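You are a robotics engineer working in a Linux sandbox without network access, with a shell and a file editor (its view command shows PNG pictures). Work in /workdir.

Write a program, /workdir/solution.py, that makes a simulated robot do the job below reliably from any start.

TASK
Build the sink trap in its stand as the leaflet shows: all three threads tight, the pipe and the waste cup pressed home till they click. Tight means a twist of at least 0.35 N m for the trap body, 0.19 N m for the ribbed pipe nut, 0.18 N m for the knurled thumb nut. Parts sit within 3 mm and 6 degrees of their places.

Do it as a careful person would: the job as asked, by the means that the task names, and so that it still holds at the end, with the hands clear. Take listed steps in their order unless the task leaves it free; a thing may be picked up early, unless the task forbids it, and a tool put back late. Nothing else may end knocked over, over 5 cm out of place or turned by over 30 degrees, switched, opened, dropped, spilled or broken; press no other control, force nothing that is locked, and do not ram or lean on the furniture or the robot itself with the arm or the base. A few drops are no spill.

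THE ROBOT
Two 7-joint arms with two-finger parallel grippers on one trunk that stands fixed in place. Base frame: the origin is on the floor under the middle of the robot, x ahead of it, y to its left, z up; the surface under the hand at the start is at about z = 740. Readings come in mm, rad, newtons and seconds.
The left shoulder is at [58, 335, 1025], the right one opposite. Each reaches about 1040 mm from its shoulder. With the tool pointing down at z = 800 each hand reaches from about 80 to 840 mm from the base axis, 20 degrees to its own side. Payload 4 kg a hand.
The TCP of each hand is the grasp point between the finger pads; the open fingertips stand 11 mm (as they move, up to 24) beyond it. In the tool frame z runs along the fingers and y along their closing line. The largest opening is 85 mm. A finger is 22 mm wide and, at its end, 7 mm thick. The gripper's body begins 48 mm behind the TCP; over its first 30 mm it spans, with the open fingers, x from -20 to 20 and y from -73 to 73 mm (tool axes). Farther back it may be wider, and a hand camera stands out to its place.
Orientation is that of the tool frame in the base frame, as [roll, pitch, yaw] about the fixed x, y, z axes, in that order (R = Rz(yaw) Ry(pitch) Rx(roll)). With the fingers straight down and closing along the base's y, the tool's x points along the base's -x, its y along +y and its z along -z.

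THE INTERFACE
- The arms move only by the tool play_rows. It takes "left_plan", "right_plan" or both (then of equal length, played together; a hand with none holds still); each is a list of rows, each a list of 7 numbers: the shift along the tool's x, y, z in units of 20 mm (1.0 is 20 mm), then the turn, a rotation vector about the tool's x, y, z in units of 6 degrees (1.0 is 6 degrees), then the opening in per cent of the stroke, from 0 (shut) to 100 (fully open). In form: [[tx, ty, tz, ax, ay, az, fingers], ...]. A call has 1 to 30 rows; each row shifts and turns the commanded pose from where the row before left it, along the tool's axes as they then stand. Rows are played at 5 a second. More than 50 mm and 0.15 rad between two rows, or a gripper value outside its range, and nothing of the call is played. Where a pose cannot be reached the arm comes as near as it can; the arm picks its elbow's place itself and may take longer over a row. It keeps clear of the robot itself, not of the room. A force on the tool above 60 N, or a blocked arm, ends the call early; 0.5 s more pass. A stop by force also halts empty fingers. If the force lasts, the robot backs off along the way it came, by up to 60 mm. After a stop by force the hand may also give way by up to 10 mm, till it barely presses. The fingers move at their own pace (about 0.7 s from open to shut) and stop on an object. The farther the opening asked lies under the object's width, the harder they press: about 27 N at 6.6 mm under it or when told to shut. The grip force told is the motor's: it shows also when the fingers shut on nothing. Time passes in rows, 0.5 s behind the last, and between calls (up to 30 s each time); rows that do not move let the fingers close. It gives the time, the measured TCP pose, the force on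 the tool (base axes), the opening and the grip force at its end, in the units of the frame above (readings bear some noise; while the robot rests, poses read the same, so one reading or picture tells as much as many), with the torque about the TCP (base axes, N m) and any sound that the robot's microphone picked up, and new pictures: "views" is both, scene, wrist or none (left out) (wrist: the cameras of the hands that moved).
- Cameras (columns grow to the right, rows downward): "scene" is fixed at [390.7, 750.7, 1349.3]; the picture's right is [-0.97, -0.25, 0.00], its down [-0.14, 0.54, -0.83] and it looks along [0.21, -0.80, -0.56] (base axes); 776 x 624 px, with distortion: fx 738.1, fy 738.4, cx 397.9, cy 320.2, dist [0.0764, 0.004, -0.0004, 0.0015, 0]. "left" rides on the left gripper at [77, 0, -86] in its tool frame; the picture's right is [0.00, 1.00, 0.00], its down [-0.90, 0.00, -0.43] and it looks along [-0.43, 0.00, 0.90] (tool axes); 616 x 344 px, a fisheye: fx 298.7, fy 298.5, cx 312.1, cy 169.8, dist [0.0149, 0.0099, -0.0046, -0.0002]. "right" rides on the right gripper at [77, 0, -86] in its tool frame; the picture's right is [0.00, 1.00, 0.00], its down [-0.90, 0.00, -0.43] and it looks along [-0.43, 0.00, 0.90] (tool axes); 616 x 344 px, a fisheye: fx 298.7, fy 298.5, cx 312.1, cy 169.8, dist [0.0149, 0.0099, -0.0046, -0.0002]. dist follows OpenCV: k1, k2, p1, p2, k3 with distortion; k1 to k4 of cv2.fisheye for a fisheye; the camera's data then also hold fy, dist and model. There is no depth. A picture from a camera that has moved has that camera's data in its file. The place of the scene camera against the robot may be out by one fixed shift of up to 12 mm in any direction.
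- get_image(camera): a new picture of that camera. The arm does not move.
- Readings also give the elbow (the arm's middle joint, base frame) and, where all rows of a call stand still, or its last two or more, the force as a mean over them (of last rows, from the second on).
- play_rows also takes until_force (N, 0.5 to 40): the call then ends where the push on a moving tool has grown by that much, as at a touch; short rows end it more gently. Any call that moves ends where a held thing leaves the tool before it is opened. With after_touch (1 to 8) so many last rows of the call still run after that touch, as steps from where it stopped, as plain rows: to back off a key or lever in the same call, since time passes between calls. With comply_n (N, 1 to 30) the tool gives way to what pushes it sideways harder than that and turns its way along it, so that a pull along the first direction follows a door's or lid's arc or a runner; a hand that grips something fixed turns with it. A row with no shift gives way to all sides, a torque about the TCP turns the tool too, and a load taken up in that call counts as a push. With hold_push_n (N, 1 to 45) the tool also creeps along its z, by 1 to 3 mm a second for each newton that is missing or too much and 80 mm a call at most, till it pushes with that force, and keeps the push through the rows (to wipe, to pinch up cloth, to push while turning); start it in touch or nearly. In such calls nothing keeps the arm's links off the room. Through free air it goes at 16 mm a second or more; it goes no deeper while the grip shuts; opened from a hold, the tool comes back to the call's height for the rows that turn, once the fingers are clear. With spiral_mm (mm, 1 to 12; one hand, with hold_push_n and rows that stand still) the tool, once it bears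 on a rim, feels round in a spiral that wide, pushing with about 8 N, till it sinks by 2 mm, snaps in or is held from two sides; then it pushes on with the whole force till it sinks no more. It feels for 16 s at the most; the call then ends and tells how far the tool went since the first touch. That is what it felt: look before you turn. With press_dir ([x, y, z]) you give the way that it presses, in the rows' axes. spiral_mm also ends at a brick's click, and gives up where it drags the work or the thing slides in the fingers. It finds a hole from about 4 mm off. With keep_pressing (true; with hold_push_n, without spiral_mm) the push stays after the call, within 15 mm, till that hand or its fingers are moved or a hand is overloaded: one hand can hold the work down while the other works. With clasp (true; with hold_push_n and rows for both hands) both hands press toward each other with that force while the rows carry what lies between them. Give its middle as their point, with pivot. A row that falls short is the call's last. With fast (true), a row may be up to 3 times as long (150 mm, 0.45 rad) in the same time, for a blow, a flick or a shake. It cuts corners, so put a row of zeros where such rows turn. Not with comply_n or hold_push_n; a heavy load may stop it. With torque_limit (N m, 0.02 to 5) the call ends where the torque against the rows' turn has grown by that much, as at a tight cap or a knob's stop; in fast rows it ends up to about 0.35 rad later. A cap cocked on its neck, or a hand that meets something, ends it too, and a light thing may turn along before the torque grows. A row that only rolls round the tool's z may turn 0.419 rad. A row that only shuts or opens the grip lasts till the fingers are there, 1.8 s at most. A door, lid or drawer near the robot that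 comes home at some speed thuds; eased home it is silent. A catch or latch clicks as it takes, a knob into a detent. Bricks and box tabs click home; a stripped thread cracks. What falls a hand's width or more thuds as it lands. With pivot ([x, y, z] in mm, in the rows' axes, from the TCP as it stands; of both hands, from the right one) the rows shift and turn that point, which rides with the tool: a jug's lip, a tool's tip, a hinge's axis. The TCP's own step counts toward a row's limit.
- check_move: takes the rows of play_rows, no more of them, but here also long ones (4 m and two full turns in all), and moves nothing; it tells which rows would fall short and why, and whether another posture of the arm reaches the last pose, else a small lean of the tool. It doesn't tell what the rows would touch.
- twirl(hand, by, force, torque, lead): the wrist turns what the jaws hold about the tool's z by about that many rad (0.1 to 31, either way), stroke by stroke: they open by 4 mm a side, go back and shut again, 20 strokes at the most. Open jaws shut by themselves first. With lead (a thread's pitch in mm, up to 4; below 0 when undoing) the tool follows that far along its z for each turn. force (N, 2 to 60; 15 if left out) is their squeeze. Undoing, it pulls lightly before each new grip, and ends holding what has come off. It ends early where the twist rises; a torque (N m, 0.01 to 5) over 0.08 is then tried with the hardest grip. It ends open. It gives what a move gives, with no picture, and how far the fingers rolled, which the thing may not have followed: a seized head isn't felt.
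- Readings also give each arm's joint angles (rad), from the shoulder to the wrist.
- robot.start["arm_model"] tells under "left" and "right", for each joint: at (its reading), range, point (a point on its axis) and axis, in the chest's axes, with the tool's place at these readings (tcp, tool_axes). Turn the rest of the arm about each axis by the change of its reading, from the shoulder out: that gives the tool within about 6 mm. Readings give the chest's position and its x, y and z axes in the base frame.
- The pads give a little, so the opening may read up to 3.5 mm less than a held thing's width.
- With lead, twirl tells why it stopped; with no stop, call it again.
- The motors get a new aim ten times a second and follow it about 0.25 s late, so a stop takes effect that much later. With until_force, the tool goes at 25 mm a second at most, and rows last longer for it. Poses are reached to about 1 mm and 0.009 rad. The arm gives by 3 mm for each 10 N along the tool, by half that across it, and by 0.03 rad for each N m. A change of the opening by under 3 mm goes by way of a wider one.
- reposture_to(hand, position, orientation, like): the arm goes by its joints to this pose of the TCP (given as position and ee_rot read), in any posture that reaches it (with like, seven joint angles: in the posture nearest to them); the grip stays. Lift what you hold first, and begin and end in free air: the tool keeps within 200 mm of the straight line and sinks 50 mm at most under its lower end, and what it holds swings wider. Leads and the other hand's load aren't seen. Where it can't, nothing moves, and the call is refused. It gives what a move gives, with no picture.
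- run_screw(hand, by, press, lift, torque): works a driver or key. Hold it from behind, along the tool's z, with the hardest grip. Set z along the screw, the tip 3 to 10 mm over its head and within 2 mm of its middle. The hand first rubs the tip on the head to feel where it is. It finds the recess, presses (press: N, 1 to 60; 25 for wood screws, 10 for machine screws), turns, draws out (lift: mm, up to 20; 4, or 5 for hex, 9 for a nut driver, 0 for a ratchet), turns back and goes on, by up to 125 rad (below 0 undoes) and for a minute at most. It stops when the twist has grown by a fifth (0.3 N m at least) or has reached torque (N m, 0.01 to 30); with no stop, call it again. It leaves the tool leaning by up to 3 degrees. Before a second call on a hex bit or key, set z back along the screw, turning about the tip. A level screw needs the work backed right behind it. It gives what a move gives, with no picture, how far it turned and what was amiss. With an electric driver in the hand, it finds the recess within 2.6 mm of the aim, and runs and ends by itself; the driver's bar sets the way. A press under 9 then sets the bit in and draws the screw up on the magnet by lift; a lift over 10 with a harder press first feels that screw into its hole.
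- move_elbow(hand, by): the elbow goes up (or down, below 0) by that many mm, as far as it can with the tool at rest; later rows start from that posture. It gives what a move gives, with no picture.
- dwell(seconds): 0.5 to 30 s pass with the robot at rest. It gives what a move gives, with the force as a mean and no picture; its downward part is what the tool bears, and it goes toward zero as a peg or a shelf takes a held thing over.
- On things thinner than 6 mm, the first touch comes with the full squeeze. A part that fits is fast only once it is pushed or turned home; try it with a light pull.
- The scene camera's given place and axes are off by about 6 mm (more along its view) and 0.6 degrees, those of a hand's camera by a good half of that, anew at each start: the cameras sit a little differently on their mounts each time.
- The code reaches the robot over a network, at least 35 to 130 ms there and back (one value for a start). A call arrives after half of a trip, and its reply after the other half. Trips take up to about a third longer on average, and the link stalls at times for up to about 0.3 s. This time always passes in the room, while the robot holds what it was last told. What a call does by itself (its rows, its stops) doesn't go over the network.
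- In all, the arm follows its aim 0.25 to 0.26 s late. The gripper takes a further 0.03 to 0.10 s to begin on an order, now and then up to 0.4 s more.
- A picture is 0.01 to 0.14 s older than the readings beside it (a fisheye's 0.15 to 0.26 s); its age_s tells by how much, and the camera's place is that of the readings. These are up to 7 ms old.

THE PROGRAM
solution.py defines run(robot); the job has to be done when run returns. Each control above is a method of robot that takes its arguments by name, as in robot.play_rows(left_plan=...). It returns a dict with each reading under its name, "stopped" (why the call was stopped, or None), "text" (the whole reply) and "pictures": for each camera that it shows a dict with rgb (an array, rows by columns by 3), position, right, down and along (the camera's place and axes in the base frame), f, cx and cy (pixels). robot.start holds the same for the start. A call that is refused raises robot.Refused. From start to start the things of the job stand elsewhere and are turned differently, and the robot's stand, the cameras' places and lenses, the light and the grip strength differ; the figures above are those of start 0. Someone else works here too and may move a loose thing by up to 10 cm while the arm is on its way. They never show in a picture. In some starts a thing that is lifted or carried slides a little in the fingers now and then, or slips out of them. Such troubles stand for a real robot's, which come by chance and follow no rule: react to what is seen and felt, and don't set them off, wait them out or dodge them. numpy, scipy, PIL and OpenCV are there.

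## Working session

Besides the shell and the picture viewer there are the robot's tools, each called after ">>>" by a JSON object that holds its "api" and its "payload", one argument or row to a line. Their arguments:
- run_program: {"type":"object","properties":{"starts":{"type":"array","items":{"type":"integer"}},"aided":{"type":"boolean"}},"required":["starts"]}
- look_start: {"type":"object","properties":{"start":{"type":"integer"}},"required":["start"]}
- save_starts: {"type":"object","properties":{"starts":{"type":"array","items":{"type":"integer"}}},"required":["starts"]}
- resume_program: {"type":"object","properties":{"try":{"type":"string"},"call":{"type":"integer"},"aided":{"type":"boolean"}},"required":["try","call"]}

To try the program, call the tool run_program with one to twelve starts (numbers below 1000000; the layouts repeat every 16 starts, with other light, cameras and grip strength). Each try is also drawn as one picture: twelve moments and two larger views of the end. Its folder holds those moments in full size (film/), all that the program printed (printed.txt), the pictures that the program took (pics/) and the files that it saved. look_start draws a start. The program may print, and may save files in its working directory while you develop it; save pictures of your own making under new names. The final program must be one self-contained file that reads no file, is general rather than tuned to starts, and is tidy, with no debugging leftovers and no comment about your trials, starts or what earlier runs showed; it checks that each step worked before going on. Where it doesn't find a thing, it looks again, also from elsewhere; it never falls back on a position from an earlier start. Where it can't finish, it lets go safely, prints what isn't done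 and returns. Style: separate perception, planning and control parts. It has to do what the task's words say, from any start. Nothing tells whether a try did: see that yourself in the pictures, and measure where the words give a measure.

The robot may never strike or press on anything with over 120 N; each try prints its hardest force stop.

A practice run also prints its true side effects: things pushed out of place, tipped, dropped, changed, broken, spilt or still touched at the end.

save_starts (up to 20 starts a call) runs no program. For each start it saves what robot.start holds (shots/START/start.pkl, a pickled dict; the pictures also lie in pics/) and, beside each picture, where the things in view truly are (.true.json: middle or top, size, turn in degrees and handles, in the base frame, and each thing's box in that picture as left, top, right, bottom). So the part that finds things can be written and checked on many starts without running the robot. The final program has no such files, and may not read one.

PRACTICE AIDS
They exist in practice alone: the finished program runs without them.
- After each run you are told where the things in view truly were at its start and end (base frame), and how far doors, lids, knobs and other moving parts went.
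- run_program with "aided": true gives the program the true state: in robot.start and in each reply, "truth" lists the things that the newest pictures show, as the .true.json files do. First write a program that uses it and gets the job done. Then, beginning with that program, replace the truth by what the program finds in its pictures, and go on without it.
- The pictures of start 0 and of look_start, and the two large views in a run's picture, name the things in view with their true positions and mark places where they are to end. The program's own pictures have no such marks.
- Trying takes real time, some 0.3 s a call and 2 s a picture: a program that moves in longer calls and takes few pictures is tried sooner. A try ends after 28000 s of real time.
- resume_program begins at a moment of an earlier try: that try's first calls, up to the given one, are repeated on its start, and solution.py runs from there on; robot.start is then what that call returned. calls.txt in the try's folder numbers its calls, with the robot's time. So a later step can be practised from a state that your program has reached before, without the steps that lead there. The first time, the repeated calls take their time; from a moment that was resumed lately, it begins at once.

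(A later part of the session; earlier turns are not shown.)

```bash
cd /workdir; sed -n 1,300p src/g_plan*
```

```text
# ---------------------------------------------------------------- planning: what is known

@dataclass(frozen=True)
class Grip:
    """Where a part is gripped: how high over its foot, how far behind the fingertips, how wide and off its axis."""
    height: float
    depth: float
    width: float
    aside: float = 0.0

    @property
    def openings(self):
        """How far the fingers open for it, the roomier first. A wall is pinched with one finger inside the part."""
        if self.aside:
            return (self.width + 26,) if self.width > 10 else (self.width + 6,)
        return min(85, self.width + 17), self.width + 9


@dataclass(frozen=True)
class Thread:
    """Turns from first touch to the end, the last degrees over which it stiffens, and twists: asked and aimed at."""
    turns: float
    pitch: float
    ramp: float
    tight: float
    limit: float

    @property
    def travel(self):
        return self.turns * self.pitch


@dataclass(frozen=True)
class Seal:
    """How far a seal drops past its tube's rim, how it is hooked over that (pairs of dip and slack), and how
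    far the fingers first open, so that they still guide it.

    Should it catch: how far under the rim the fingertips centre it, and their opening to push it down.
    """
    drop: float
    hooking: tuple
    loosened: float
    centred_at: float
    tamping: float


GRIPS = {STAND: Grip(36, 10, 15.5, 34), BOWL: Grip(48, 10, 58), BOWL_SEAL: Grip(2, 3.8, 6.4, 25.7),
         BODY: Grip(63, 5, 38), PIPE: Grip(60, 12, 30), PIPE_SEAL: Grip(3, 4.8, 6.8, 16.1), PIPE_NUT: Grip(10, 6, 48),
         CUP: Grip(34.5, 7.5, 56), GASKET: Grip(2.2, 4, 8.4, 24.4), FLANGE: Grip(13, 6, 58),
         THUMB_NUT: Grip(24.5, 7.5, 27.5)}
BARREL = Grip(42, 8, 56)
LYING_GRIPS = {BODY: [BARREL, GRIPS[BODY]], FLANGE: [Grip(4, 6, 36)]}
THREADS = {BODY: Thread(3, 2.0, 16, 0.35, 0.6), PIPE_NUT: Thread(3, 2.4, 33, 0.19, 0.42),
           THUMB_NUT: Thread(6, 1.0, 39, 0.18, 0.28)}
SEALS = {BOWL_SEAL: Seal(12, ((8, 0),), 6, 12, 50), PIPE_SEAL: Seal(54.5, ((13, 3), (6, 0.2)), 3.2, 3, 33.5),
         GASKET: Seal(3, ((5, 0),), 6, 5, 47)}
FIRST_TWIST, LAST_TWIST = 45, 320
SEATED_WITHIN = {BOWL: 6, BODY: 2.2, PIPE_NUT: 9, FLANGE: 7, THUMB_NUT: 3.4}
SNAPS = (PIPE, CUP)
PRESSING_OPENINGS = {PIPE: 22.0, CUP: 38.0, FLANGE: 42.0, THUMB_NUT: 6.0}
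SEATS = {STAND: 0, BOWL: 20, BOWL_SEAL: 70, BODY: 74, PIPE: 118.5, PIPE_SEAL: 142, PIPE_NUT: 133, CUP: 180,
         GASKET: 220, FLANGE: 213, THUMB_NUT: 216}
GOES_ON = {BOWL: STAND, BOWL_SEAL: BOWL, BODY: BOWL, PIPE: BODY, PIPE_SEAL: PIPE, PIPE_NUT: PIPE, CUP: PIPE,
           GASKET: CUP, FLANGE: CUP, THUMB_NUT: FLANGE}


class Arm:
    """One arm: where its hand is, how far it is open and what it carries.

    At `home` the fingers point down; at `level` they point ahead, with the wrist bent up.
    """
    UPPER_ARM, FOREARM, HAND, ELBOW_ROOM = 420.8, 314.3, 309.5, 115.0

    def __init__(self, name, side):
        self.name, self.side, self.mount = name, side, Mount()
        self.shoulder = np.array([58.0, 335.0 * side, 1025.0])
        self.home = Pose(np.array([390.0, 385.0 * side, 1020.0]), 175.0 * side)
        self.level = Pose(np.array([660.0, 350.0 * side, 1100.0]), 170.0 * side, (81.0, -14.0 * side))
        self.pose, self.opening, self.asked = self.home, 85.0, 85.0
        self.part = self.hold = self.grasp = None

    def outward(self, point):
        return heading(bearing(point - self.shoulder))

    def twist(self, pose):
        """How far the wrist is wound; 180 is the middle of its range."""
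        return self.side * (pose.yaw - bearing(pose.p - self.shoulder))

    def stretch(self, pose):
        return np.linalg.norm(pose.backed(self.HAND).p - self.shoulder)

    def elbow(self, pose):
        """Where the elbow is at its highest."""
        line = pose.backed(self.HAND).p - self.shoulder
        stretch, line = np.linalg.norm(line), unit(line)
        along = min((self.UPPER_ARM ** 2 - self.FOREARM ** 2 + stretch ** 2) / (2 * stretch), self.UPPER_ARM)
        return self.shoulder + line * along + unit(UP - line * line[2]) * np.sqrt(self.UPPER_ARM ** 2 - along ** 2)

    def reaches(self, pose, spare=0):
        """Whether the arm gets there with its elbow up, its wrist within its limits and clear of the trunk."""
        wrist = pose.backed(self.HAND).p
        return (262 + spare <= np.linalg.norm(wrist - self.shoulder) <= 724 - spare and 30 <= self.twist(pose) <= 325
                and np.hypot(*wrist[:2]) > 300 and np.linalg.norm(wrist - self.shoulder * (1, -1, 1)) > 190
                and angle_between(wrist - self.elbow(pose), pose.R[:, 2]) < 110)

    def pose_at(self, point, R):
        return Pose.of(point, R, bearing(point - self.shoulder) + 180 * self.side)

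    def above(self, point, twist=180):
        return Pose(np.array(point, float), bearing(point - self.shoulder) + twist * self.side)

    def drawn_in(self, pose):
        """The pose, brought towards the shoulder till it is in reach."""
        while self.stretch(pose) > 722 and np.linalg.norm((pose.p - self.shoulder)[:2]) > 300:
            pose = pose.moved(-3 * self.outward(pose.p))
        return pose


@cache
def hand_points(opening):
    wrist = [heading(np.arange(0, 360, 30)) * 48 - UP * z for z in range(170, 370, 30)]
    return np.vstack([*(block.skin(8) for block in finger_blocks(opening)[::4]),
                      *(block.skin(18) for block in finger_blocks(opening) + HAND_BLOCKS), *wrist])


class World:
    """The room, the parts as last seen, those already built up, and the arms."""

    def __init__(self):
        self.left, self.right = self.arms = Arm("left", 1), Arm("right", -1)
        self.room, self.places, self.built = None, {}, []
        self.site, self.failed_grasps = None, []

    def others(self, *parts):
        return [(part, place) for part, place in self.places.items() if part not in parts]

    def surroundings(self):
        """The room, with the stand's plate as a thing to lie on once it is set up."""
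        return replace(self.room, stand=self.places[STAND]) if self.built else self.room

    def other(self, arm):
        return self.left if arm is self.right else self.right

    def nearer_arm(self, part):
        return self.left if self.places[part].p[1] > 0 else self.right

    def shift_tower(self, part, place):
        """Takes in a new sighting of a built part: all that is built goes with it."""
        shift = (place.p - self.places[part].p) * (1, 1, 0)
        self.places.update({other: self.places[other].moved(shift) for other in self.built})
        self.places[part] = replace(self.places[part], R=turn(UP * place.yaw))

    def add(self, part, place):
        self.places[part] = place
        self.built.append(part)

    def take_off(self, part, place=None):
        """Notes that a part is not built in after all, and where it lies if that is known."""
        self.built.remove(part)
        del self.places[part]
        if place:
            self.places[part] = place

    def seat(self, part):
        """Where the part belongs, over the one that it goes on."""
        below = self.places[GOES_ON[part]]
        return Place(np.array([*below.at(GOES_ON[part].height)[:2], self.places[STAND].p[2] + SEATS[part]]))

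    def turning_left(self, part):
        """How far a threaded part should still turn, by its height over its seat."""
        return (self.places[part].p[2] - self.seat(part).p[2]) / THREADS[part].pitch * 360

    def rim(self, seal):
        """The height of the rim that a seal has to pass."""
        return self.seat(seal).p[2] + SEALS[seal].drop

    def top(self):
        return max(part.highest(self.places[part]) for part in self.built)

    def clearance(self, arm, pose, opening, ignore=(), now=False, ground=True):
        """The least distance from the hand in that pose to the room and the parts.

        With `now`, what it carries and the other hand count too.
        """
        if self.room is None:
            return 100.0
        points = hand_points(round(opening))
        if now and arm.part:
            points = np.vstack([points, from_frame(arm.hold, arm.part.skin)])
        points = from_frame(pose, points)
        gaps = [self.room.distance(points).min(), self.room.wall_distance(arm.elbow(pose)) - arm.ELBOW_ROOM,
                self.headroom(points) if ground else 100]
        low, high = points.min(0), points.max(0)
        for part, place in self.others(*ignore):
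            middle, reach = part.middle(place), part.span + 40
            if (middle > low - reach).all() and (middle < high + reach).all():
                gaps.append(part.distance(place, points[((points - middle) ** 2).sum(1) < reach ** 2]).min(initial=40))
        if now:
            other = self.other(arm)
            local = into_frame(other.pose, points)
            close = local[(np.abs(local - (0, 0, -170)) < (140, 140, 240)).all(1)]
            gaps += [block.distance(close).min(initial=40) for block in finger_blocks(other.opening) + HAND_BLOCKS]
        return min(gaps)

    def headroom(self, points):
        return (points[:, 2] - self.room.ground(points)).min()


def cheapest(options, penalty, accept=None):
    """The best of (cost, option) pairs. The dearer penalty is only worked out as needed; None rules one out."""
    queue = [(cost, k, False, option) for k, (cost, option) in enumerate(options)]
    heapq.heapify(queue)
    while queue:
        cost, k, priced, option = heapq.heappop(queue)
        if priced and (accept is None or accept(option)):
            return option
        extra = None if priced else penalty(option)
        if extra is not None:
            heapq.heappush(queue, (cost + extra, k, True, option))
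    return None


def crowding(gap, least=2.0):
    """The penalty for passing this close to something."""
    return None if gap < least else 3 * max(0.0, 14 - gap)


def awkwardness(arm, pose):
    lean = np.array([*pose.lean, 0])
    in_line = abs(lean @ arm.outward(pose.p)) if np.linalg.norm(lean) > 32 else 0
    return (0.3 * np.linalg.norm(lean) + 0.3 * in_line + abs(arm.twist(pose) - 180) / 25
            + max(0, arm.stretch(pose) - 640) / 12)


def detour(arm, pose):
    """The cost of getting there from where the hand is; the first part of the way counts most."""
    return np.sqrt(effort(arm.pose, pose.at_height(arm.pose.p[2]))) / 3


# ---------------------------------------------------------------- planning: paths

def route(world, arm, goal):
    """Poses that lead to the goal clear of everything: straight if possible, else up, over or round."""
    start, opening = arm.pose, max(arm.opening, arm.asked)

    def gap(pose):
        return world.clearance(arm, pose, opening, now=True)

    def lifted(pose, z):
        return arm.drawn_in(pose.at_height(max(z, pose.p[2])))

    ends = [(start.p, gap(start)), (goal.p, gap(goal))]

    def shortfall(stops):
        worst = 0.0
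        for a, b in zip([start, *stops], stops):
            for share in np.linspace(0, 1, int(effort(a, b) / 22) + 2)[1:]:
                pose = a.towards(b, share)
                wanted = min(22, *(own - 2 + 0.2 * np.linalg.norm(pose.p - end) for end, own in ends))
                worst = max(worst, wanted - gap(pose), arm.stretch(pose) - 730, 255 - arm.stretch(pose))
                if worst > 15:
                    return None
        return 60 * worst

    ways = [[goal]]
    for z in (860, 900, 950, 1000, 1050, 1100):
        up, over = lifted(start, z), lifted(goal, z)
        ways += [[up, goal], [over, goal], [up, over, goal]]
        for x, y in ((340, 150), (430, 250), (560, 280), (680, 150)):
            aside = lifted(replace(start.towards(goal, 0.5), p=np.array([x, y * arm.side, z], float)), z)
            ways += [[aside, goal], [up, aside, over, goal]]
    ways = [[b for a, b in zip([start, *way], way) if effort(a, b) > 1 or b is goal] for way in ways]
    way = cheapest([(sum(effort(a, b) + 40 for a, b in zip([start, *way], way)), way) for way in ways], shortfall)
    if way is None:
        raise Trouble(f"no clear path for the {arm.name} hand")
    return way


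def effort(a, b):
    """The length of a move, a degree counting as much as six millimetres."""
    return max(np.linalg.norm(b.p - a.p), 6 * (abs(b.yaw - a.yaw) + np.linalg.norm(np.subtract(b.lean, a.lean))))


# ---------------------------------------------------------------- planning: grasps and places to set down

@dataclass(frozen=True)
class Grasp:
    """`slant` is the angle between the fingers and the part's axis; `opening` is that before the grip."""
    arm: Arm
    part: Part
    pose: Pose
    hold: Place
    slant: float
    opening: float
    grip: Grip


def closing_lines(place):
```

```bash
cd /workdir; sed -n 301,600p src/g_plan*
```

```text
    if 50 < place.tilt < 130:
        level = unit(np.cross(place.axis, UP))
        return [side * turn(place.axis * roll) @ level for side in (1, -1) for roll in signed(0, 10, 20)]
    lines = heading(np.arange(0, 360, 15))
    return unit(lines - np.outer(lines @ place.axis, place.axis))


@cache
def gripped_band(part, grip):
    """The points of a part's axis, near the grip, at which it is as wide as the grip."""
    axis = UP * (grip.height + np.arange(-12, 12.1, 0.5))[:, None]
    return axis[np.abs(part.distance(Place(UP * 0), axis + (0, grip.aside + grip.width / 2, 0))) < 1.6]


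def pad_cover(part, grip, hold):
    """What share of the gripped band lies on the pads."""
    across, _, along = from_frame(hold, gripped_band(part, grip)).T
    return 1.0 if part.is_seal else np.mean((np.abs(across) < 9.5) & (along < finger_reach(grip.width) - 1))


def grasps(arm, part, place, slants):
    """All grasps of the part that the arm reaches, each with a first cost."""
    grips = LYING_GRIPS.get(part, [GRIPS[part]]) if place.tilt > 60 else [GRIPS[part]]
    shorts = (0, 1.7, 2.4) if part.is_seal else (0, 2.5) if place.tilt < 50 else (0, 2.5, 5)
    floor = part.lowest(place)
    for grip, line, slant in itertools.product(grips, closing_lines(place), slants):
        along = turn(line * slant) @ -place.axis
        across = np.cross(line, along)
        tips = place.at(grip.height) + line * grip.aside + along * grip.depth
        plain = arm.pose_at(tips - along * finger_reach(grip.width), np.array([across, line, along]).T)
        if angle_between(along, -UP) > 56 or not all(
                arm.reaches(pose) for pose in (plain, plain.backed(50), arm.drawn_in(plain.backed(110)))):
            continue
        low = abs(across[2]) > 0.25 and tips[2] - 11 * abs(across[2]) < floor + 2
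        base_cost = awkwardness(arm, plain) + detour(arm, plain) + 15 * grips.index(grip)
        for short, shift in itertools.product(shorts, (0, 3, 6, 9) if low else (0,)):
            pose = plain.backed(short).moved(across * np.sign(across[2]) * shift)
            hold = relative_to(pose, place)
            cover = pad_cover(part, grip, hold)
            for opening in grip.openings if cover > 0.45 else ():
                cost = base_cost + 3 * short + shift + 30 * (1 - cover) + 6 * (opening < grip.openings[0])
                yield cost, Grasp(arm, part, pose, hold, abs(slant), opening, grip)


def grasp_penalty(world, grasp):
    arm, part, pose = grasp.arm, grasp.part, grasp.pose
    tips = min(world.headroom(from_frame(pose, hand_points(round(w)))) for w in (grasp.grip.width, grasp.opening))
    if tips < (-0.4 if part.is_seal else 1.2):
        return None
    own = part.distance(world.places[part], from_frame(pose, hand_points(round(grasp.opening)))).min()
    gap = min(world.clearance(arm, pose.backed(back), grasp.opening, [part], ground=False) for back in (0, 25, 55))
    crowded = crowding(gap, least=1 if part.is_seal else 2)
    if own < 1.5 or crowded is None:
        return None
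    return crowded + 40 * sum(effort(pose, failed) < 130 for failed in world.failed_grasps)


def placing_turns(hold, tilt, yaws):
    """Orientations of the hand in which the held part stands at that tilt."""
    now = FINGERS_DOWN @ hold.axis
    wanted = min((turn([0, sign * tilt, 0]) @ UP for sign in (1, -1)), key=lambda axis: -axis @ now)
    return [turn(UP * yaw) @ swing(now, wanted) @ FINGERS_DOWN for yaw in yaws]


def pose_for(arm, hold, R, foot):
    return arm.pose_at(foot - R @ hold.p, R)


def plan_building(world, arm, part, hold):
    """The pose in which the arm holds the part on its seat."""
    def penalty(pose):
        rise = world.top() + 30 - world.seat(part).p[2]
        if not (arm.reaches(pose) and arm.reaches(pose.moved(UP * rise))):
            return None
        return crowding(min(world.clearance(arm, pose.moved(UP * up), GRIPS[part].openings[0], world.built)
                            for up in (8, rise)))

    poses = [pose_for(arm, hold, R, world.seat(part).p) for R in placing_turns(hold, 0, range(0, 360, 15))]
    return cheapest([(abs(arm.twist(pose) - 180) / 10 + detour(arm, pose), pose) for pose in poses], penalty)


def laying_pose(world, arm, seal, dip, slack):
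    """Near the hand's pose: the held seal round its tube, and the fingertips just over the rim.

    The seal's free side dips by so many degrees, and it is off the trap's axis to that side by the slack.
    """
    now = carried_by(arm.pose, arm.hold)
    inner_tip = np.array([(x, 8.5 * np.sign(arm.hold.p[1]), finger_reach(arm.opening)) for x in (-9, 9)])
    free_side = heading(bearing(seal.middle(now) - from_frame(arm.pose, inner_tip.mean(0))))
    R = swing(now.axis, UP + free_side * np.tan(np.radians(dip))) @ arm.pose.R
    pose = Pose.of(world.seat(seal).p + free_side * slack - R @ seal.middle(arm.hold), R, arm.pose.yaw)
    return pose.moved(UP * (world.rim(seal) + 0.3 - from_frame(pose, inner_tip)[:, 2].min()))


def plan_direct_grasp(world, part, accept):
    """A grasp with which the part can go straight onto the trap."""
    place = world.places[part]
    if place.tilt > 50:
        return None
    options = [(cost + 2 * grasp.slant, grasp)
               for arm in world.arms for cost, grasp in grasps(arm, part, place, signed(0, 3, 6, 9, 13, 18))]
    return cheapest(options, lambda grasp: grasp_penalty(world, grasp),
                    lambda grasp: plan_building(world, grasp.arm, part, grasp.hold) and accept(grasp.arm, grasp.pose))


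def plan_moving_grasp(world, part, accept):
    """A grasp with which the part can be set down better: upright, or from upside down at least lying."""
    place = world.places[part]
    slants = signed(0, 3, 6, 10, 15, 20, 26, 32, 38, 45, 52, 70, 80, 90, 100, 110, 128, 135, 142)
    options = []
    for arm in world.arms:
        for cost, grasp in grasps(arm, part, place, slants):
            if grasp.slant < 55:
                options.append((cost + 0.7 * grasp.slant, grasp))
            elif place.tilt > 50:
                options.append((cost + 200, grasp))

    def can_set_down(grasp):
        return accept(grasp.arm, grasp.pose) and plan_setting_down(world, grasp, accept)

    return cheapest(options, lambda grasp: grasp_penalty(world, grasp), can_set_down)


def free_spots(world, arm, part):
    """Flat spots with room around them, within easy reach and out of the way of the building."""
    room, spots = world.room, table_grid((310, -380), (680, 400), 20.0, 800).reshape(-1, 3)
    around = room.ground(spots[:, None] + heading(np.arange(0, 360, 20)) * (part.span + 8))
    good = (np.ptp(around, axis=1) == 0) & (around[:, 0] == room.ground(spots)) & room.on_table(spots, 80)
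    good &= ~in_the_way(world.site, spots, part.span + 25)
    good &= np.abs(np.linalg.norm((spots - arm.shoulder)[:, :2], axis=1) - 500) < 170
    gaps = np.min([np.linalg.norm((spots - other.middle(place))[:, :2], axis=1) - other.span
                   for other, place in world.others(part)], 0) - part.span
    now = arm.pose.p if arm.part else world.places[part].p
    costs = np.linalg.norm((spots - now)[:, :2], axis=1) / 40 + np.maximum(70 - gaps, 0) / 2
    return sorted(zip(costs[good & (gaps > 20)], spots[good & (gaps > 20)]), key=lambda pair: pair[0])[:12]


def landing_tilt(grasp, drop):
    """The tilt at which a held part is down, but for that drop, before the fingers are.

    That is upright, lying or about to fall flat.
    """
    slant, skin = angle_between(grasp.hold.axis, -UP), from_frame(grasp.hold, grasp.part.skin)
    for tilt in (0,) if slant < 62 else range(LYING.get(grasp.part, 90), 104, 12):
        up = placing_turns(grasp.hold, tilt, [0])[0][2]
        if slant - tilt < 62 and (hand_points(round(grasp.grip.width)) @ up).min() + drop > (skin @ up).min() + 1:
            return tilt
    return None


def can_be_stood_up(world, part, place):
    """Whether a hand could take a part that lies there from near enough to its top."""
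    later = copy(world)
    later.places = {**world.places, part: place}
    return any(grasp_penalty(later, grasp) is not None
               for arm in world.arms for _, grasp in grasps(arm, part, place, signed(38, 45)))


def plan_setting_down(world, grasp, accept, drop=0):
    """The pose in which the held part is down on a free spot, but for that drop; the stand goes to the site."""
    arm, part, hold = grasp.arm, grasp.part, grasp.hold
    drop += 5 * part.is_seal
    tilt = landing_tilt(grasp, drop)
    if tilt is None:
        return None
    if part is STAND:
        now = bearing(placing_turns(hold, 0, [0])[0] @ hold.R[:, 0])
        spots, yaws = [(0, world.site.p)], (90 - now, 270 - now)
    else:
        spots, yaws = free_spots(world, arm, part), range(0, 360, 30)
    options = []
    for (cost, spot), R in itertools.product(spots, placing_turns(hold, tilt, yaws)):
        place = world.room.rest(part, R @ hold.R, spot)
        pose = pose_for(arm, hold, R, place.p + UP * drop)
        if arm.reaches(pose) and arm.reaches(pose.moved(UP * 50)):
            in_line = abs(place.axis @ arm.outward(spot))
            options.append((cost + awkwardness(arm, pose) + detour(arm, pose) + 15 * in_line, pose))

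    def penalty(pose):
        if world.headroom(from_frame(pose, hand_points(round(grasp.grip.width)))) < 0.5:
            return None
        opening = grasp.grip.openings[0]
        return crowding(min(world.clearance(arm, pose.backed(back), opening, [part], ground=False) for back in (0, 50)))

    def leads_on(pose):
        return tilt == 0 or can_be_stood_up(world, part, world.room.settled(part, carried_by(pose, hold)))

    return cheapest(options, penalty, lambda pose: leads_on(pose) and accept(arm, pose))


def centred(hold, grasp):
    """A part's place in the hand once the fingers have pushed it to their middle."""
    height = grasp.grip.height
    return Place(hold.p + (0, (grasp.hold.at(height) - hold.at(height))[1], 0), grasp.hold.R)


# ---------------------------------------------------------------- planning: where to look from

SURVEYS = [[(650, 130, 1025, 170, 22), (650, 330, 1025, 170, 22), (450, 330, 1050, 45, 0), (430, 120, 1050, 5, 0)],
           [(400, 130, 1030, 150, 0), (700, 150, 1030, 195, 32), (605, 400, 1010, 195, 22), (380, 380, 1020, 230, 0),
            (385, 165, 1035, 30, 0)]]


def viewing_pose(world, arm, target, twist, height, ahead=0, aside=0):
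    """A free pose over the target, which then lies so far towards the camera and to its side."""
    pose = arm.above(target + UP * height, twist)
    pose = arm.drawn_in(pose.moved(-pose.R @ [ahead, aside, 0]))
    while world.clearance(arm, pose, 85, now=True) < 14 and pose.p[2] < 1090:
        pose = arm.drawn_in(pose.moved(UP * 15))
    return pose


def calibration_poses(world, arm, target):
    return [viewing_pose(world, arm, target, *spec) for spec in
            [(290, 110, 0, 30), (235, 60, 50, -30), (180, 30), (180, 55, 55), (125, 110, -10, -30), (70, 45)]]


def searching_poses(world, arm, target):
    twist = np.clip(arm.twist(arm.pose), 90, 270)
    return [viewing_pose(world, arm, target, twist + more, 150, -25) for more in (-45, 45)]


def inspecting_pose(world, arm):
    top = np.array([*world.places[world.built[-1]].p[:2], world.top()])
    return viewing_pose(world, arm, top, np.clip(arm.twist(arm.pose), 110, 250), 48, 35)


def closing_along(arm, point, line):
    """The hand upright at the point, turned no more than it takes to close along that bearing."""
    poses = [Pose(np.array(point, float), line + 90 + 180 * k) for k in range(-4, 4)]
    return min((pose for pose in poses if 45 <= arm.twist(pose) <= 310), key=lambda pose: abs(pose.yaw - arm.pose.yaw))


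def outlet_pose(world, arm):
    """Over the trap, with the camera on the outlet's side as far as the wrist allows."""
    body = world.places[BODY]
    twist = np.clip(arm.twist(arm.pose_at(body.p, turn(UP * (body.yaw + 180)) @ FINGERS_DOWN)), 50, 310)
    return viewing_pose(world, arm, np.array([*body.p[:2], world.top()]), twist, 48, 10)


# ---------------------------------------------------------------- planning: the site

def in_the_way(site, points, radius):
    """Whether things there would hinder the work at the site or the hand that holds it from the side."""
    back, aside, _ = np.moveaxis(into_frame(site, points), -1, 0)
    return (np.hypot(back, aside) < 100 + radius) | (np.hypot(back - np.clip(back, 0, 330), aside) < 68 + radius)


def plan_site(world):
    """Where to build: level, in reach of both hands and with few parts to clear away.

    The site's x axis points to the side from which the left hand holds the trap. Returns it and those parts.
    """
    room, stand, options = world.room, world.places[STAND], []
    spots = table_grid((380, -120), (610, 121), 15.0, 0).reshape(-1, 3)
    tried = [room.rest(STAND, turn(UP * 90), spot) for spot in spots]
    for place in tried + ([stand] if stand.tilt < 1 else []):
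        under = room.ground(from_frame(place, table_grid((-80, -70), (81, 71), 5.0, 0)))
        if under.max() > place.p[2] + 1 or under[7:-7, 5:-5].min() < place.p[2] - 1 or under.max() == room.RIB_Z:
            continue
        if not all(arm.reaches(arm.above(place.at(320))) for arm in world.arms):
            continue
        gaps = {part: STAND.distance(place, from_frame(where, part.skin)).min() for part, where in world.others(STAND)}
        if any(gaps[part] < 25 for part in gaps if part.is_seal):
            continue
        for side in (95, 105, 115, 125):
            site = Place(place.p, turn(UP * side))
            if all(world.left.reaches(holding_pose(site, part).backed(back), 10)
                   for part in (BOWL, CUP) for back in (0, 80)):
                blocking = [part for part, where in world.others(STAND) if not part.is_seal and (
                    gaps[part] < 18 or part not in (BOWL, BODY) and in_the_way(site, part.middle(where), part.span))]
                cost = 100 * len(blocking) + np.hypot(place.p[0] - 530, place.p[1]) / 2 + abs(side - 110) / 2
                options.append((cost + (0 if place is stand else 70), site, blocking))
    if not options:
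        raise Trouble("there is no room to build")
    return min(options, key=lambda option: option[0])[1:]


def holding_pose(site, part):
    """The left hand lying on its side, camera on top, round the bowl's collar or the cup's."""
    pitch, height, short = (82, 62, 6) if part is BOWL else (88, 206, 8)
    return Pose(site.at(height), site.yaw, tuple(-site.R[:2, 0] * pitch)).backed(short)
```

```bash
cd /workdir; cat src/h_control*
```

```text
# ---------------------------------------------------------------- control

def row_between(a, b, opening):
    spin = Rotation.from_matrix(a.R.T @ b.R).as_rotvec(degrees=True)
    return [float(value) for value in (*into_frame(a, b.p) / 20, *spin / 6, min(opening / 0.85, 100))]


def rows_through(poses, opening):
    return [row_between(a, b, opening) for a, b in zip(poses, poses[1:])]


def evenly(a, b, count):
    return [a.towards(b, share) for share in np.linspace(0, 1, max(int(np.ceil(count)), 1) + 1)]


def eased(start, stops):
    """Poses a row apart through the stops, slower near each."""
    poses = [start]
    for a, b in zip([start, *stops], stops):
        t = np.linspace(0, 1, int(effort(a, b) / 38) + 2)[1:]
        poses += [a.towards(b, share) for share in (t + 3 * t ** 2 - 2 * t ** 3) / 2]
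    return poses


class Rig:
    """Drives the arms, and keeps what the world knows of them up to date."""
    WRIST_DOWN, WRIST_UP = [0, 0.1, 0, 1.9, 0, 1.1, 0], [0, 0.5, 0, 2.3, 0, -1.0, 0]

    def __init__(self, robot, world):
        self.robot, self.world, self.reply, self.sounds = robot, world, robot.start, []
        for arm in world.arms:
            arm.pose = arm.above(self.read(arm, "position"), 180 - self.wrist_angle(arm))
        self.note(robot.start)

    def read(self, arm, name):
        return np.array(self.reply[f"{arm.name}_{name}"], float)

    def wrist_angle(self, arm):
        return np.degrees(self.read(arm, "joint angles")[6])

    def note(self, reply):
        before = [self.wrist_angle(arm) for arm in self.world.arms]
        self.reply = {**self.reply, **reply, "pictures": None}
        self.sounds += [word for line in reply["text"].splitlines() if line.startswith("heard")
                        for word in re.findall(r"\w+", line)]
        for arm, angle in zip(self.world.arms, before):
            R = Rotation.from_euler("xyz", self.read(arm, "ee_rot")).as_matrix()
            rolled = arm.side * (angle - self.wrist_angle(arm))
            arm.pose = Pose.of(self.read(arm, "position"), R, arm.pose.yaw + rolled)
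            arm.opening = float(self.read(arm, "opening"))
        return reply

    def heard(self, sound):
        """Whether that sound has come since this was last asked."""
        count = len(self.sounds)
        self.sounds = [word for word in self.sounds if word != sound]
        return len(self.sounds) < count

    def play(self, plans, **options):
        """Plays each arm's rows. Returns whether one of the options' limits stopped them."""
        count = max(len(rows) for rows in plans.values())
        plans = {f"{arm.name}_plan": rows + [[0.0] * 6 + rows[-1][6:]] * (count - len(rows))
                 for arm, rows in plans.items()}
        for first in range(0, count, 30):
            stopped = self.note(self.robot.play_rows(
                **{name: rows[first:first + 30] for name, rows in plans.items()}, **options))["stopped"] or ""
            for arm in self.world.arms:
                if arm.part and ("left the tool" in stopped or arm.opening < GRIPS[arm.part].width / 3):
                    name, arm.part = arm.part.name, None
                    raise Trouble(f"the {name} left the fingers")
            if stopped and "asked" not in stopped:
                raise Trouble(f"a move was stopped: {stopped}")
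            if stopped:
                return True
        return False

    def follow(self, ways, still=0):
        """Moves arms through their lists of poses, and rests for so many rows.

        With an elbow near a wall it goes a few rows at a time, and brings the elbow in as needed.
        """
        paths = {arm: eased(arm.pose, way) + [way[-1]] * still for arm, way in ways.items()}
        while paths:
            for arm, path in paths.items():
                if self.safe_rows(arm, path) < 5:
                    self.raise_elbow(arm, beyond=35)
            count = max(min(self.safe_rows(arm, path) for arm, path in paths.items()), 2)
            self.play({arm: rows_through(path[:count + 1], arm.asked) for arm, path in paths.items()})
            paths = {arm: path[count:] for arm, path in paths.items() if path[count + 1:]}

    def safe_rows(self, arm, path):
        """How many rows of the path can be played before the elbow, which drifts as it likes, might touch a wall."""
        off, drift = self.read(arm, "elbow") - arm.elbow(path[0]), 0.0
        for count, (a, b) in enumerate(zip(path, path[1:]) if self.world.room else ()):
            drift += effort(a, b) / 3
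            if effort(a, b) > 0 and self.world.room.wall_distance(arm.elbow(b) + off) - drift < arm.ELBOW_ROOM:
                return count
        return 1000

    def move(self, arm, *way, still=0):
        self.follow({arm: way}, still)

    def travel(self, goals, still=0):
        """Takes arms to their goals by clear paths."""
        for _ in range(3):
            self.follow({arm: route(self.world, arm, goal) for arm, goal in goals.items()}, still)
            for arm in goals:
                self.raise_elbow(arm)
            goals = {arm: goal for arm, goal in goals.items() if effort(arm.pose, goal) > 12}
            if not goals:
                return
            trace("  travel fell short", [(arm.name, arm.pose, goal) for arm, goal in goals.items()])  #dev
        raise Trouble("a hand did not get to its goal")

    def raise_elbow(self, arm, beyond=170):
        """Takes the elbow back up if it has swung out or down by more than that."""
        off = arm.elbow(arm.pose) - self.read(arm, "elbow")
        if np.linalg.norm(off) > beyond:
            self.note(self.robot.move_elbow(hand=arm.name, by=float(np.clip(off[2] + 5, 10, 300))))
            trace("  elbow", arm.name, off, "->", arm.elbow(arm.pose) - self.read(arm, "elbow"), "room %.0f" % (self.world.room.wall_distance(self.read(arm, "elbow")) if self.world.room else 0))  #dev

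    def reposture(self, arm, pose):
        """Takes the arm to its home or level pose, with the elbow up and the wrist unwound."""
        like = self.WRIST_UP if pose is arm.level else self.WRIST_DOWN
        orientation = Rotation.from_matrix(pose.R).as_euler("xyz").tolist()
        try:
            self.note(self.robot.reposture_to(
                hand=arm.name, position=pose.p.tolist(), orientation=orientation, like=like))
            arm.pose = arm.pose_at(arm.pose.p, arm.pose.R)
        except self.robot.Refused:
            trace("  refused", traceback.format_exc()[-200:])  #dev
            self.travel({arm: pose})

    def can_reach(self, arm, pose):
        if np.linalg.norm(pose.lean) < 25:
            return True
        over = arm.drawn_in(pose.backed(45).at_height(max(pose.p[2], 900)))
        rows = rows_through(evenly(arm.pose, over, 10) + evenly(over, pose, 3)[1:], arm.asked)
        return "fall short" not in self.robot.check_move(**{f"{arm.name}_plan": rows})["text"]

    def align(self, arm, goal, within=0.45):
        """Brings the hand to a pose close by, to a fraction of a millimetre."""
        for gain in (1.0, 0.8, 0.7, 0.6, 0.6):
            if np.linalg.norm((goal.p - arm.pose.p) * (1, 1, 0.8)) > within or effort(arm.pose, goal) > 4:
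                self.move(arm, arm.pose.towards(goal, gain), still=1)

    def feel(self, arm, goal, force, step):
        """Moves in steps of so many mm till it meets that force. Returns whether it did."""
        path = evenly(arm.pose, goal, effort(arm.pose, goal) / step)
        return self.play({arm: rows_through(path, arm.asked)}, until_force=force)

    def fingers(self, arm, opening):
        """Opens or shuts the fingers; how far they came tells whether they hold anything."""
        arm.asked = opening
        self.note(self.robot.play_rows(**{f"{arm.name}_plan": [row_between(arm.pose, arm.pose, opening)]}))

    def close_in_stages(self, arm, widths, rise=0.0):
        """Closes through these openings, drawing back so that the fingertips stay level or rise by so much."""
        poses = [arm.pose.backed(finger_reach(width) - finger_reach(widths[0]) + up)
                 for width, up in zip(widths, np.linspace(0, rise, len(widths)))]
        arm.asked = widths[-1]
        self.play({arm: [row_between(a, b, width) for a, b, width in zip(poses[:1] + poses, poses, widths)]})

    def turning_room(self, arm):
        """How far the hand can still turn clockwise."""
        return min(LAST_TWIST - arm.twist(arm.pose), self.wrist_angle(arm) + 160)

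    def roll(self, arm, angle, pace, **options):
        """Turns the hand clockwise by `pace` degrees a row. Returns how far it turned, and whether it met a limit."""
        start = arm.pose
        path = evenly(start, replace(start, yaw=start.yaw - angle), abs(angle) / pace)
        stopped = self.play({arm: rows_through(path, arm.asked)}, **options)
        return start.yaw - arm.pose.yaw, stopped

    def wait(self, seconds):
        self.note(self.robot.dwell(seconds=seconds))

    def look(self, arm):
        picture = self.note(self.robot.get_image(camera=arm.name))["pictures"][arm.name]
        return View(picture, arm.mount, arm.pose, arm.opening)

    def look_from(self, goals):
        self.travel(goals, still=2)
        return [self.look(arm) for arm in goals]
```

```bash
cd /workdir; sed -n 1,320p src/i_job*
```

```text
# ---------------------------------------------------------------- the job: looking

def survey(rig, poses=SURVEYS[0]):
    """Pictures of the whole table from both hands."""
    views = []
    for x, y, z, yaw, lean in poses:
        views += rig.look_from({arm: Pose(np.array([x, y * arm.side, z], float), yaw * arm.side, (lean, 0))
                                for arm in rig.world.arms})
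    go_home(rig, *rig.world.arms)
    return views


def locate(rig, parts, views=None):
    """Looks for these parts in the pictures, then over the whole table, then again from other places.

    One that is still missing may lie where another is thought to be, so then all loose parts are sorted out anew.
    """
    world = rig.world
    for part in parts:
        world.places.pop(part, None)
    for poses in ([None] if views else []) + SURVEYS:
        missing = [part for part in parts if part not in world.places]
        if missing:
            seen = survey(rig, poses) if poses else views
            world.places.update(find_parts(seen, world.surroundings(), missing, world.others()))
    if any(part not in world.places for part in parts):
        loose = [part for part in PARTS if part not in world.built]
        world.places.update(find_parts(seen, world.surroundings(), loose, world.others(*loose)))
    report("located", *parts)  #dev


def look_around(rig, arm, part):
    """Looks for a part anew, first about where it was last seen."""
    poses = searching_poses(rig.world, arm, rig.world.places[part].p)
    locate(rig, [part], [rig.look_from({arm: pose})[0] for pose in poses])


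def calibrate(rig):
    """Each hand looks at a seal from all round, which tells how its camera really sits."""
    world = rig.world
    targets = {world.left: BOWL_SEAL, world.right: GASKET}
    for _ in range(3):
        locate(rig, [seal for seal in targets.values() if seal not in world.places])
        poses = {arm: calibration_poses(world, arm, world.places[seal].p)
                 for arm, seal in targets.items() if seal in world.places}
        views = [view for goals in zip(*poses.values()) for view in rig.look_from(dict(zip(poses, goals)))]
        for arm in poses:
            seal = targets[arm]
            place = fit_mount([view for view in views if view.mount is arm.mount], world.room, seal,
                              world.places.pop(seal), world.others())
            if place:
                world.places[targets.pop(arm)] = place
        if not targets:
            return
    raise Trouble("the cameras could not be set")


def take_stock(rig):
    world = rig.world
    for arm in world.arms:
        rig.reposture(arm, arm.home)
    views = survey(rig)
    world.room = find_room(views)
    locate(rig, PARTS, views)
    calibrate(rig)
    world.room = refit_room(views, world.room)


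def look_at_tower(rig, arm, pose, part, within=3):
    """Finds that built part exactly, seen from the pose; a held part is found in the hand as well."""
    world = rig.world
    for yaw in (0, 50, -50):
        turned = pose.turned(yaw, world.places[part].p)
        if yaw and not arm.reaches(turned):
            continue
        view, = rig.look_from({arm: arm.drawn_in(turned)})
        others = world.others(part)
        if arm.part:
            arm.hold = find_in_hand(view, arm.part, arm.hold) or arm.hold
            others.append((arm.part, carried_by(arm.pose, arm.hold)))
        place = find_upright(view, part, world.places[part], others, within)
        if place:
            world.shift_tower(part, place)
            report("tower", part)  #dev
            return view
    find_tower(rig)
    raise Trouble(f"the {part.name} is not where it was built")


def find_tower(rig):
    """Looks for the stand over the whole table. An empty one that has been moved has to be set up anew."""
    world = rig.world
    stand = find_parts(survey(rig), world.room, [STAND], world.others(*world.built)).get(STAND)
    if stand and world.built == [STAND] and np.linalg.norm(stand.p - world.site.p) > 10:
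        world.places[STAND], world.built = stand, []
    elif stand:
        world.shift_tower(STAND, stand)
        world.site = replace(world.site, p=world.places[STAND].p)


# ---------------------------------------------------------------- the job: taking and setting down

def go_home(rig, *arms):
    for arm in arms:
        if np.linalg.norm(arm.pose.lean) > 70:
            rig.travel({arm: arm.level})
            rig.reposture(arm, arm.home)
    away = {arm: arm.home for arm in arms if effort(arm.pose, arm.home) > 15}
    if away:
        rig.travel(away)


def pick_up(rig, part, planner):
    """Looks at the part from close by and lifts it. Returns the arm, or None if the planner has no grasp."""
    world = rig.world
    for _ in range(5):
        if part not in world.places:
            locate(rig, [part])
        if part not in world.places:
            raise Trouble(f"the {part.name} is nowhere to be seen")
        grasp = planner(world, part, rig.can_reach)
        trace("grasp", part.name, grasp and (grasp.arm.name, grasp.pose, grasp.slant, grasp.opening))  #dev
        if grasp is None:
            return None
        arm = grasp.arm
        try:
            grasp = planner(world, part, rig.can_reach) if look_closely(rig, grasp) else None
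            if grasp and grasp.arm is arm and effort(arm.pose, grasp.pose.backed(45)) < 200:
                take(rig, grasp)
                return arm
        except Trouble:
            world.failed_grasps += [grasp.pose] if grasp else []
            raise
    raise Trouble(f"the {part.name} does not stay where it is seen")


def look_closely(rig, grasp):
    """Looks at the part on the way to gripping it. Returns whether it is still there; if not, it is looked for."""
    world, arm, part = rig.world, grasp.arm, grasp.part
    go_home(rig, world.other(arm))
    arm.asked = grasp.opening
    views = [rig.look_from({arm: arm.drawn_in(grasp.pose.backed(back))})[0] for back in (110, 45)]
    place = find_again(views, world.surroundings(), part, world.places[part], world.others(part))
    if place is None:
        look_around(rig, arm, part)
        return False
    world.places[part] = place
    report("close", part)  #dev
    return True


def reach_in(rig, arm, pose, distance, within=0.6):
    """Comes to a pose along the fingers, or to a touch just short of it. Backs off if anything is in the way."""
    rig.align(arm, pose.backed(distance), within=1.0)
    if rig.feel(arm, pose, force=5, step=4):
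        short = into_frame(arm.pose, pose.p)[2]
        trace("  touch, short by %.1f" % short, rig.read(arm, "force"))  #dev
        if short > 2:
            rig.move(arm, pose.backed(distance))
            raise Trouble(f"the {arm.name} hand met something")
        pose = pose.backed(max(short, 0) + 0.3)
    rig.align(arm, pose, within)


def take(rig, grasp):
    world, arm, part = rig.world, grasp.arm, grasp.part
    arm.asked = grasp.opening
    reach_in(rig, arm, grasp.pose, 45, within=0.4 if part.is_seal else 0.6)
    rig.fingers(arm, 0)
    trace("  gripped", part.name, arm.opening, rig.read(arm, "finger_force"), arm.pose.p - grasp.pose.p, rig.read(arm, "force"))  #dev
    if abs(arm.opening - grasp.grip.width) > (2 if part.is_seal else 4):
        let_go(rig, arm, grasp.opening)
        raise Trouble(f"the {part.name} was not gripped well")
    arm.part, arm.grasp, arm.hold = part, grasp, centred(relative_to(arm.pose, world.places.pop(part)), grasp)
    rig.move(arm, arm.drawn_in(arm.pose.moved(UP * 35)))
    report("lifted", part)  #dev


def let_go(rig, arm, opening, back=50):
    arm.part = None
    rig.fingers(arm, min(opening, 85))
    rig.move(arm, arm.drawn_in(arm.pose.backed(back)))


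def set_down(rig, arm):
    """Sets the held part down on the table, feeling for it."""
    world, part = rig.world, arm.part
    for height in (35, 8):
        grasp = replace(arm.grasp, hold=arm.hold)
        pose = next(filter(None, (plan_setting_down(world, grasp, rig.can_reach, drop) for drop in (0, 6, 14))), None)
        trace("set down", part.name, pose)  #dev
        if pose is None:
            raise Trouble(f"there is no place for the {part.name}")
        rig.travel({arm: pose.moved(UP * height)}, still=2)
        if height > 10:
            arm.hold = find_in_hand(rig.look(arm), part, arm.hold) or arm.hold
    rig.feel(arm, pose.moved(-UP * 16), force=3, step=1.5)
    trace("  touched", arm.pose.p - pose.p)  #dev
    world.places[part] = world.room.settled(part, carried_by(arm.pose, arm.hold))
    let_go(rig, arm, max(grasp.grip.openings[0], GRIPS[part].openings[0]))
    report("set down", part)  #dev


def empty_hands(rig):
    for arm in rig.world.arms:
        if arm.part:
            set_down(rig, arm)


def shift_part(rig, part):
    go_home(rig, *rig.world.arms)
    arm = pick_up(rig, part, plan_moving_grasp)
    if arm is None:
        look_around(rig, rig.world.nearer_arm(part), part)
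        raise Trouble(f"the {part.name} cannot be gripped where it lies")
    set_down(rig, arm)
    return arm


def fetch(rig, part):
    """Gets the part into a hand so that it can be built in, turning it up or bringing it nearer first if need be."""
    for _ in range(5):
        arm = pick_up(rig, part, plan_direct_grasp)
        if arm:
            return arm
        shift_part(rig, part)
    raise Trouble(f"the {part.name} does not come upright")


def set_up_stand(rig):
    """Clears a site that both hands reach, and puts the stand there."""
    world = rig.world
    empty_hands(rig)
    if STAND not in world.places:
        locate(rig, [STAND])
    if STAND not in world.places:
        raise Trouble("the stand is nowhere to be seen")
    world.site, blocking = plan_site(world)
    trace("site", world.site.p, world.site.yaw, [part.name for part in blocking])  #dev
    for part in blocking:
        shift_part(rig, part)
    if not np.allclose(world.site.p, world.places[STAND].p):
        shift_part(rig, STAND)
    stand = world.places[STAND]
    world.places[STAND] = world.room.rest(STAND, turn(UP * stand.yaw), stand.p)
    world.built.append(STAND)


# ---------------------------------------------------------------- the job: putting a part on the trap

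def line_up(rig, arm, offset=(0, 0, 0)):
    """Brings the held part just over the trap, on its axis. Returns the pose in which it would be seated."""
    world, part = rig.world, arm.part
    for looked in (False, True):
        pose = plan_building(world, arm, part, arm.hold)
        if pose is None:
            set_down(rig, arm)
            raise Trouble(f"the {part.name} cannot be built in as it is held")
        rise = world.top() - world.seat(part).p[2]
        if not looked:
            look_at_tower(rig, arm, pose.moved(UP * (rise + 25) + heading(pose.yaw) * 55), GOES_ON[part])
    pose = pose.moved(turn(UP * pose.yaw) @ offset)
    rig.move(arm, pose.moved(UP * (rise + 25)), pose.moved(UP * (rise + 7)))
    rig.align(arm, pose.moved(UP * (rise + 7)))
    report("lined up", part, GOES_ON[part])  #dev
    return pose


def insert(rig, arm):
    """Lowers the held part till it rests on its seat or thread; one that snaps is pressed till it clicks."""
    world, part = rig.world, arm.part
    rest = THREADS[part].travel if part in THREADS else 0
    for offset in [(0, 0, 0), (0, 0, 0), (1.6, 0, 0), (-1.6, 0, 0), (0, 1.4, 0), (0, -1.4, 0)]:
        seated = line_up(rig, arm, offset)
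        over = arm.pose
        rig.heard("snap")
        rig.feel(arm, seated.moved(UP * (rest - 6)), force=4, step=2)
        trace("  first touch", arm.pose.p - seated.p, rig.read(arm, "force"), rig.sounds)  #dev
        if part in SNAPS and arm.pose.p[2] - seated.p[2] < 9:
            rig.feel(arm, arm.pose.moved(-UP * 12), force=9, step=1)
        gap = arm.pose.p[2] - seated.p[2] - rest
        trace("  inserted", part.name, "gap %.1f" % gap, rig.read(arm, "force"), rig.sounds)  #dev
        if rig.heard("snap") if part in SNAPS else gap < SEATED_WITHIN[part]:
            upright = turn(UP * carried_by(arm.pose, arm.hold).yaw)
            world.add(part, Place(world.seat(part).at(rest), upright))
            leave_tower(rig, arm)
            if part is PIPE_NUT and gap > 2.5:
                tamp(rig, arm, part, arm.pose.yaw + 90, opening=36)
            return
        rig.move(arm, over.moved(UP * 10))
    set_down(rig, arm)
    raise Trouble(f"the {part.name} does not go in")


def lay_seal(rig, arm):
    """Hooks the pinched seal over its tube, with the inner fingertip at the rim, and lets it drop."""
    world, seal = rig.world, arm.part
    line_up(rig, arm)
    look_at_tower(rig, arm, arm.pose, GOES_ON[seal], within=0.8)
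    way = [laying_pose(world, arm, seal, dip, slack) for dip, slack in SEALS[seal].hooking]
    for pose in [way[0].moved(UP * 8), *way]:
        rig.align(arm, pose, within=0.4)
        trace("  low", arm.pose.p - pose.p, rig.read(arm, "force"), arm.hold, truly(seal), truly(GOES_ON[seal]))  #dev
    world.add(seal, world.seat(seal))
    rig.fingers(arm, arm.opening + SEALS[seal].loosened)
    rig.wait(0.5)
    let_go(rig, arm, GRIPS[seal].width + 12, back=30)
    report("released", seal, GOES_ON[seal])  #dev


def tamp(rig, arm, part, line, opening):
    """Slides the fingertips down beside the tube that the part is round, and so pushes the part down."""
    world, reach = rig.world, finger_reach(opening)
    place, arm.asked = world.places[part], opening
    over = closing_along(arm, [*place.p[:2], world.top() + 8 + reach], line)
    rig.travel({arm: over.backed(20)})
    rig.align(arm, over)
    rig.feel(arm, over.at_height(part.highest(place) - 3 + reach), force=7, step=2)
```

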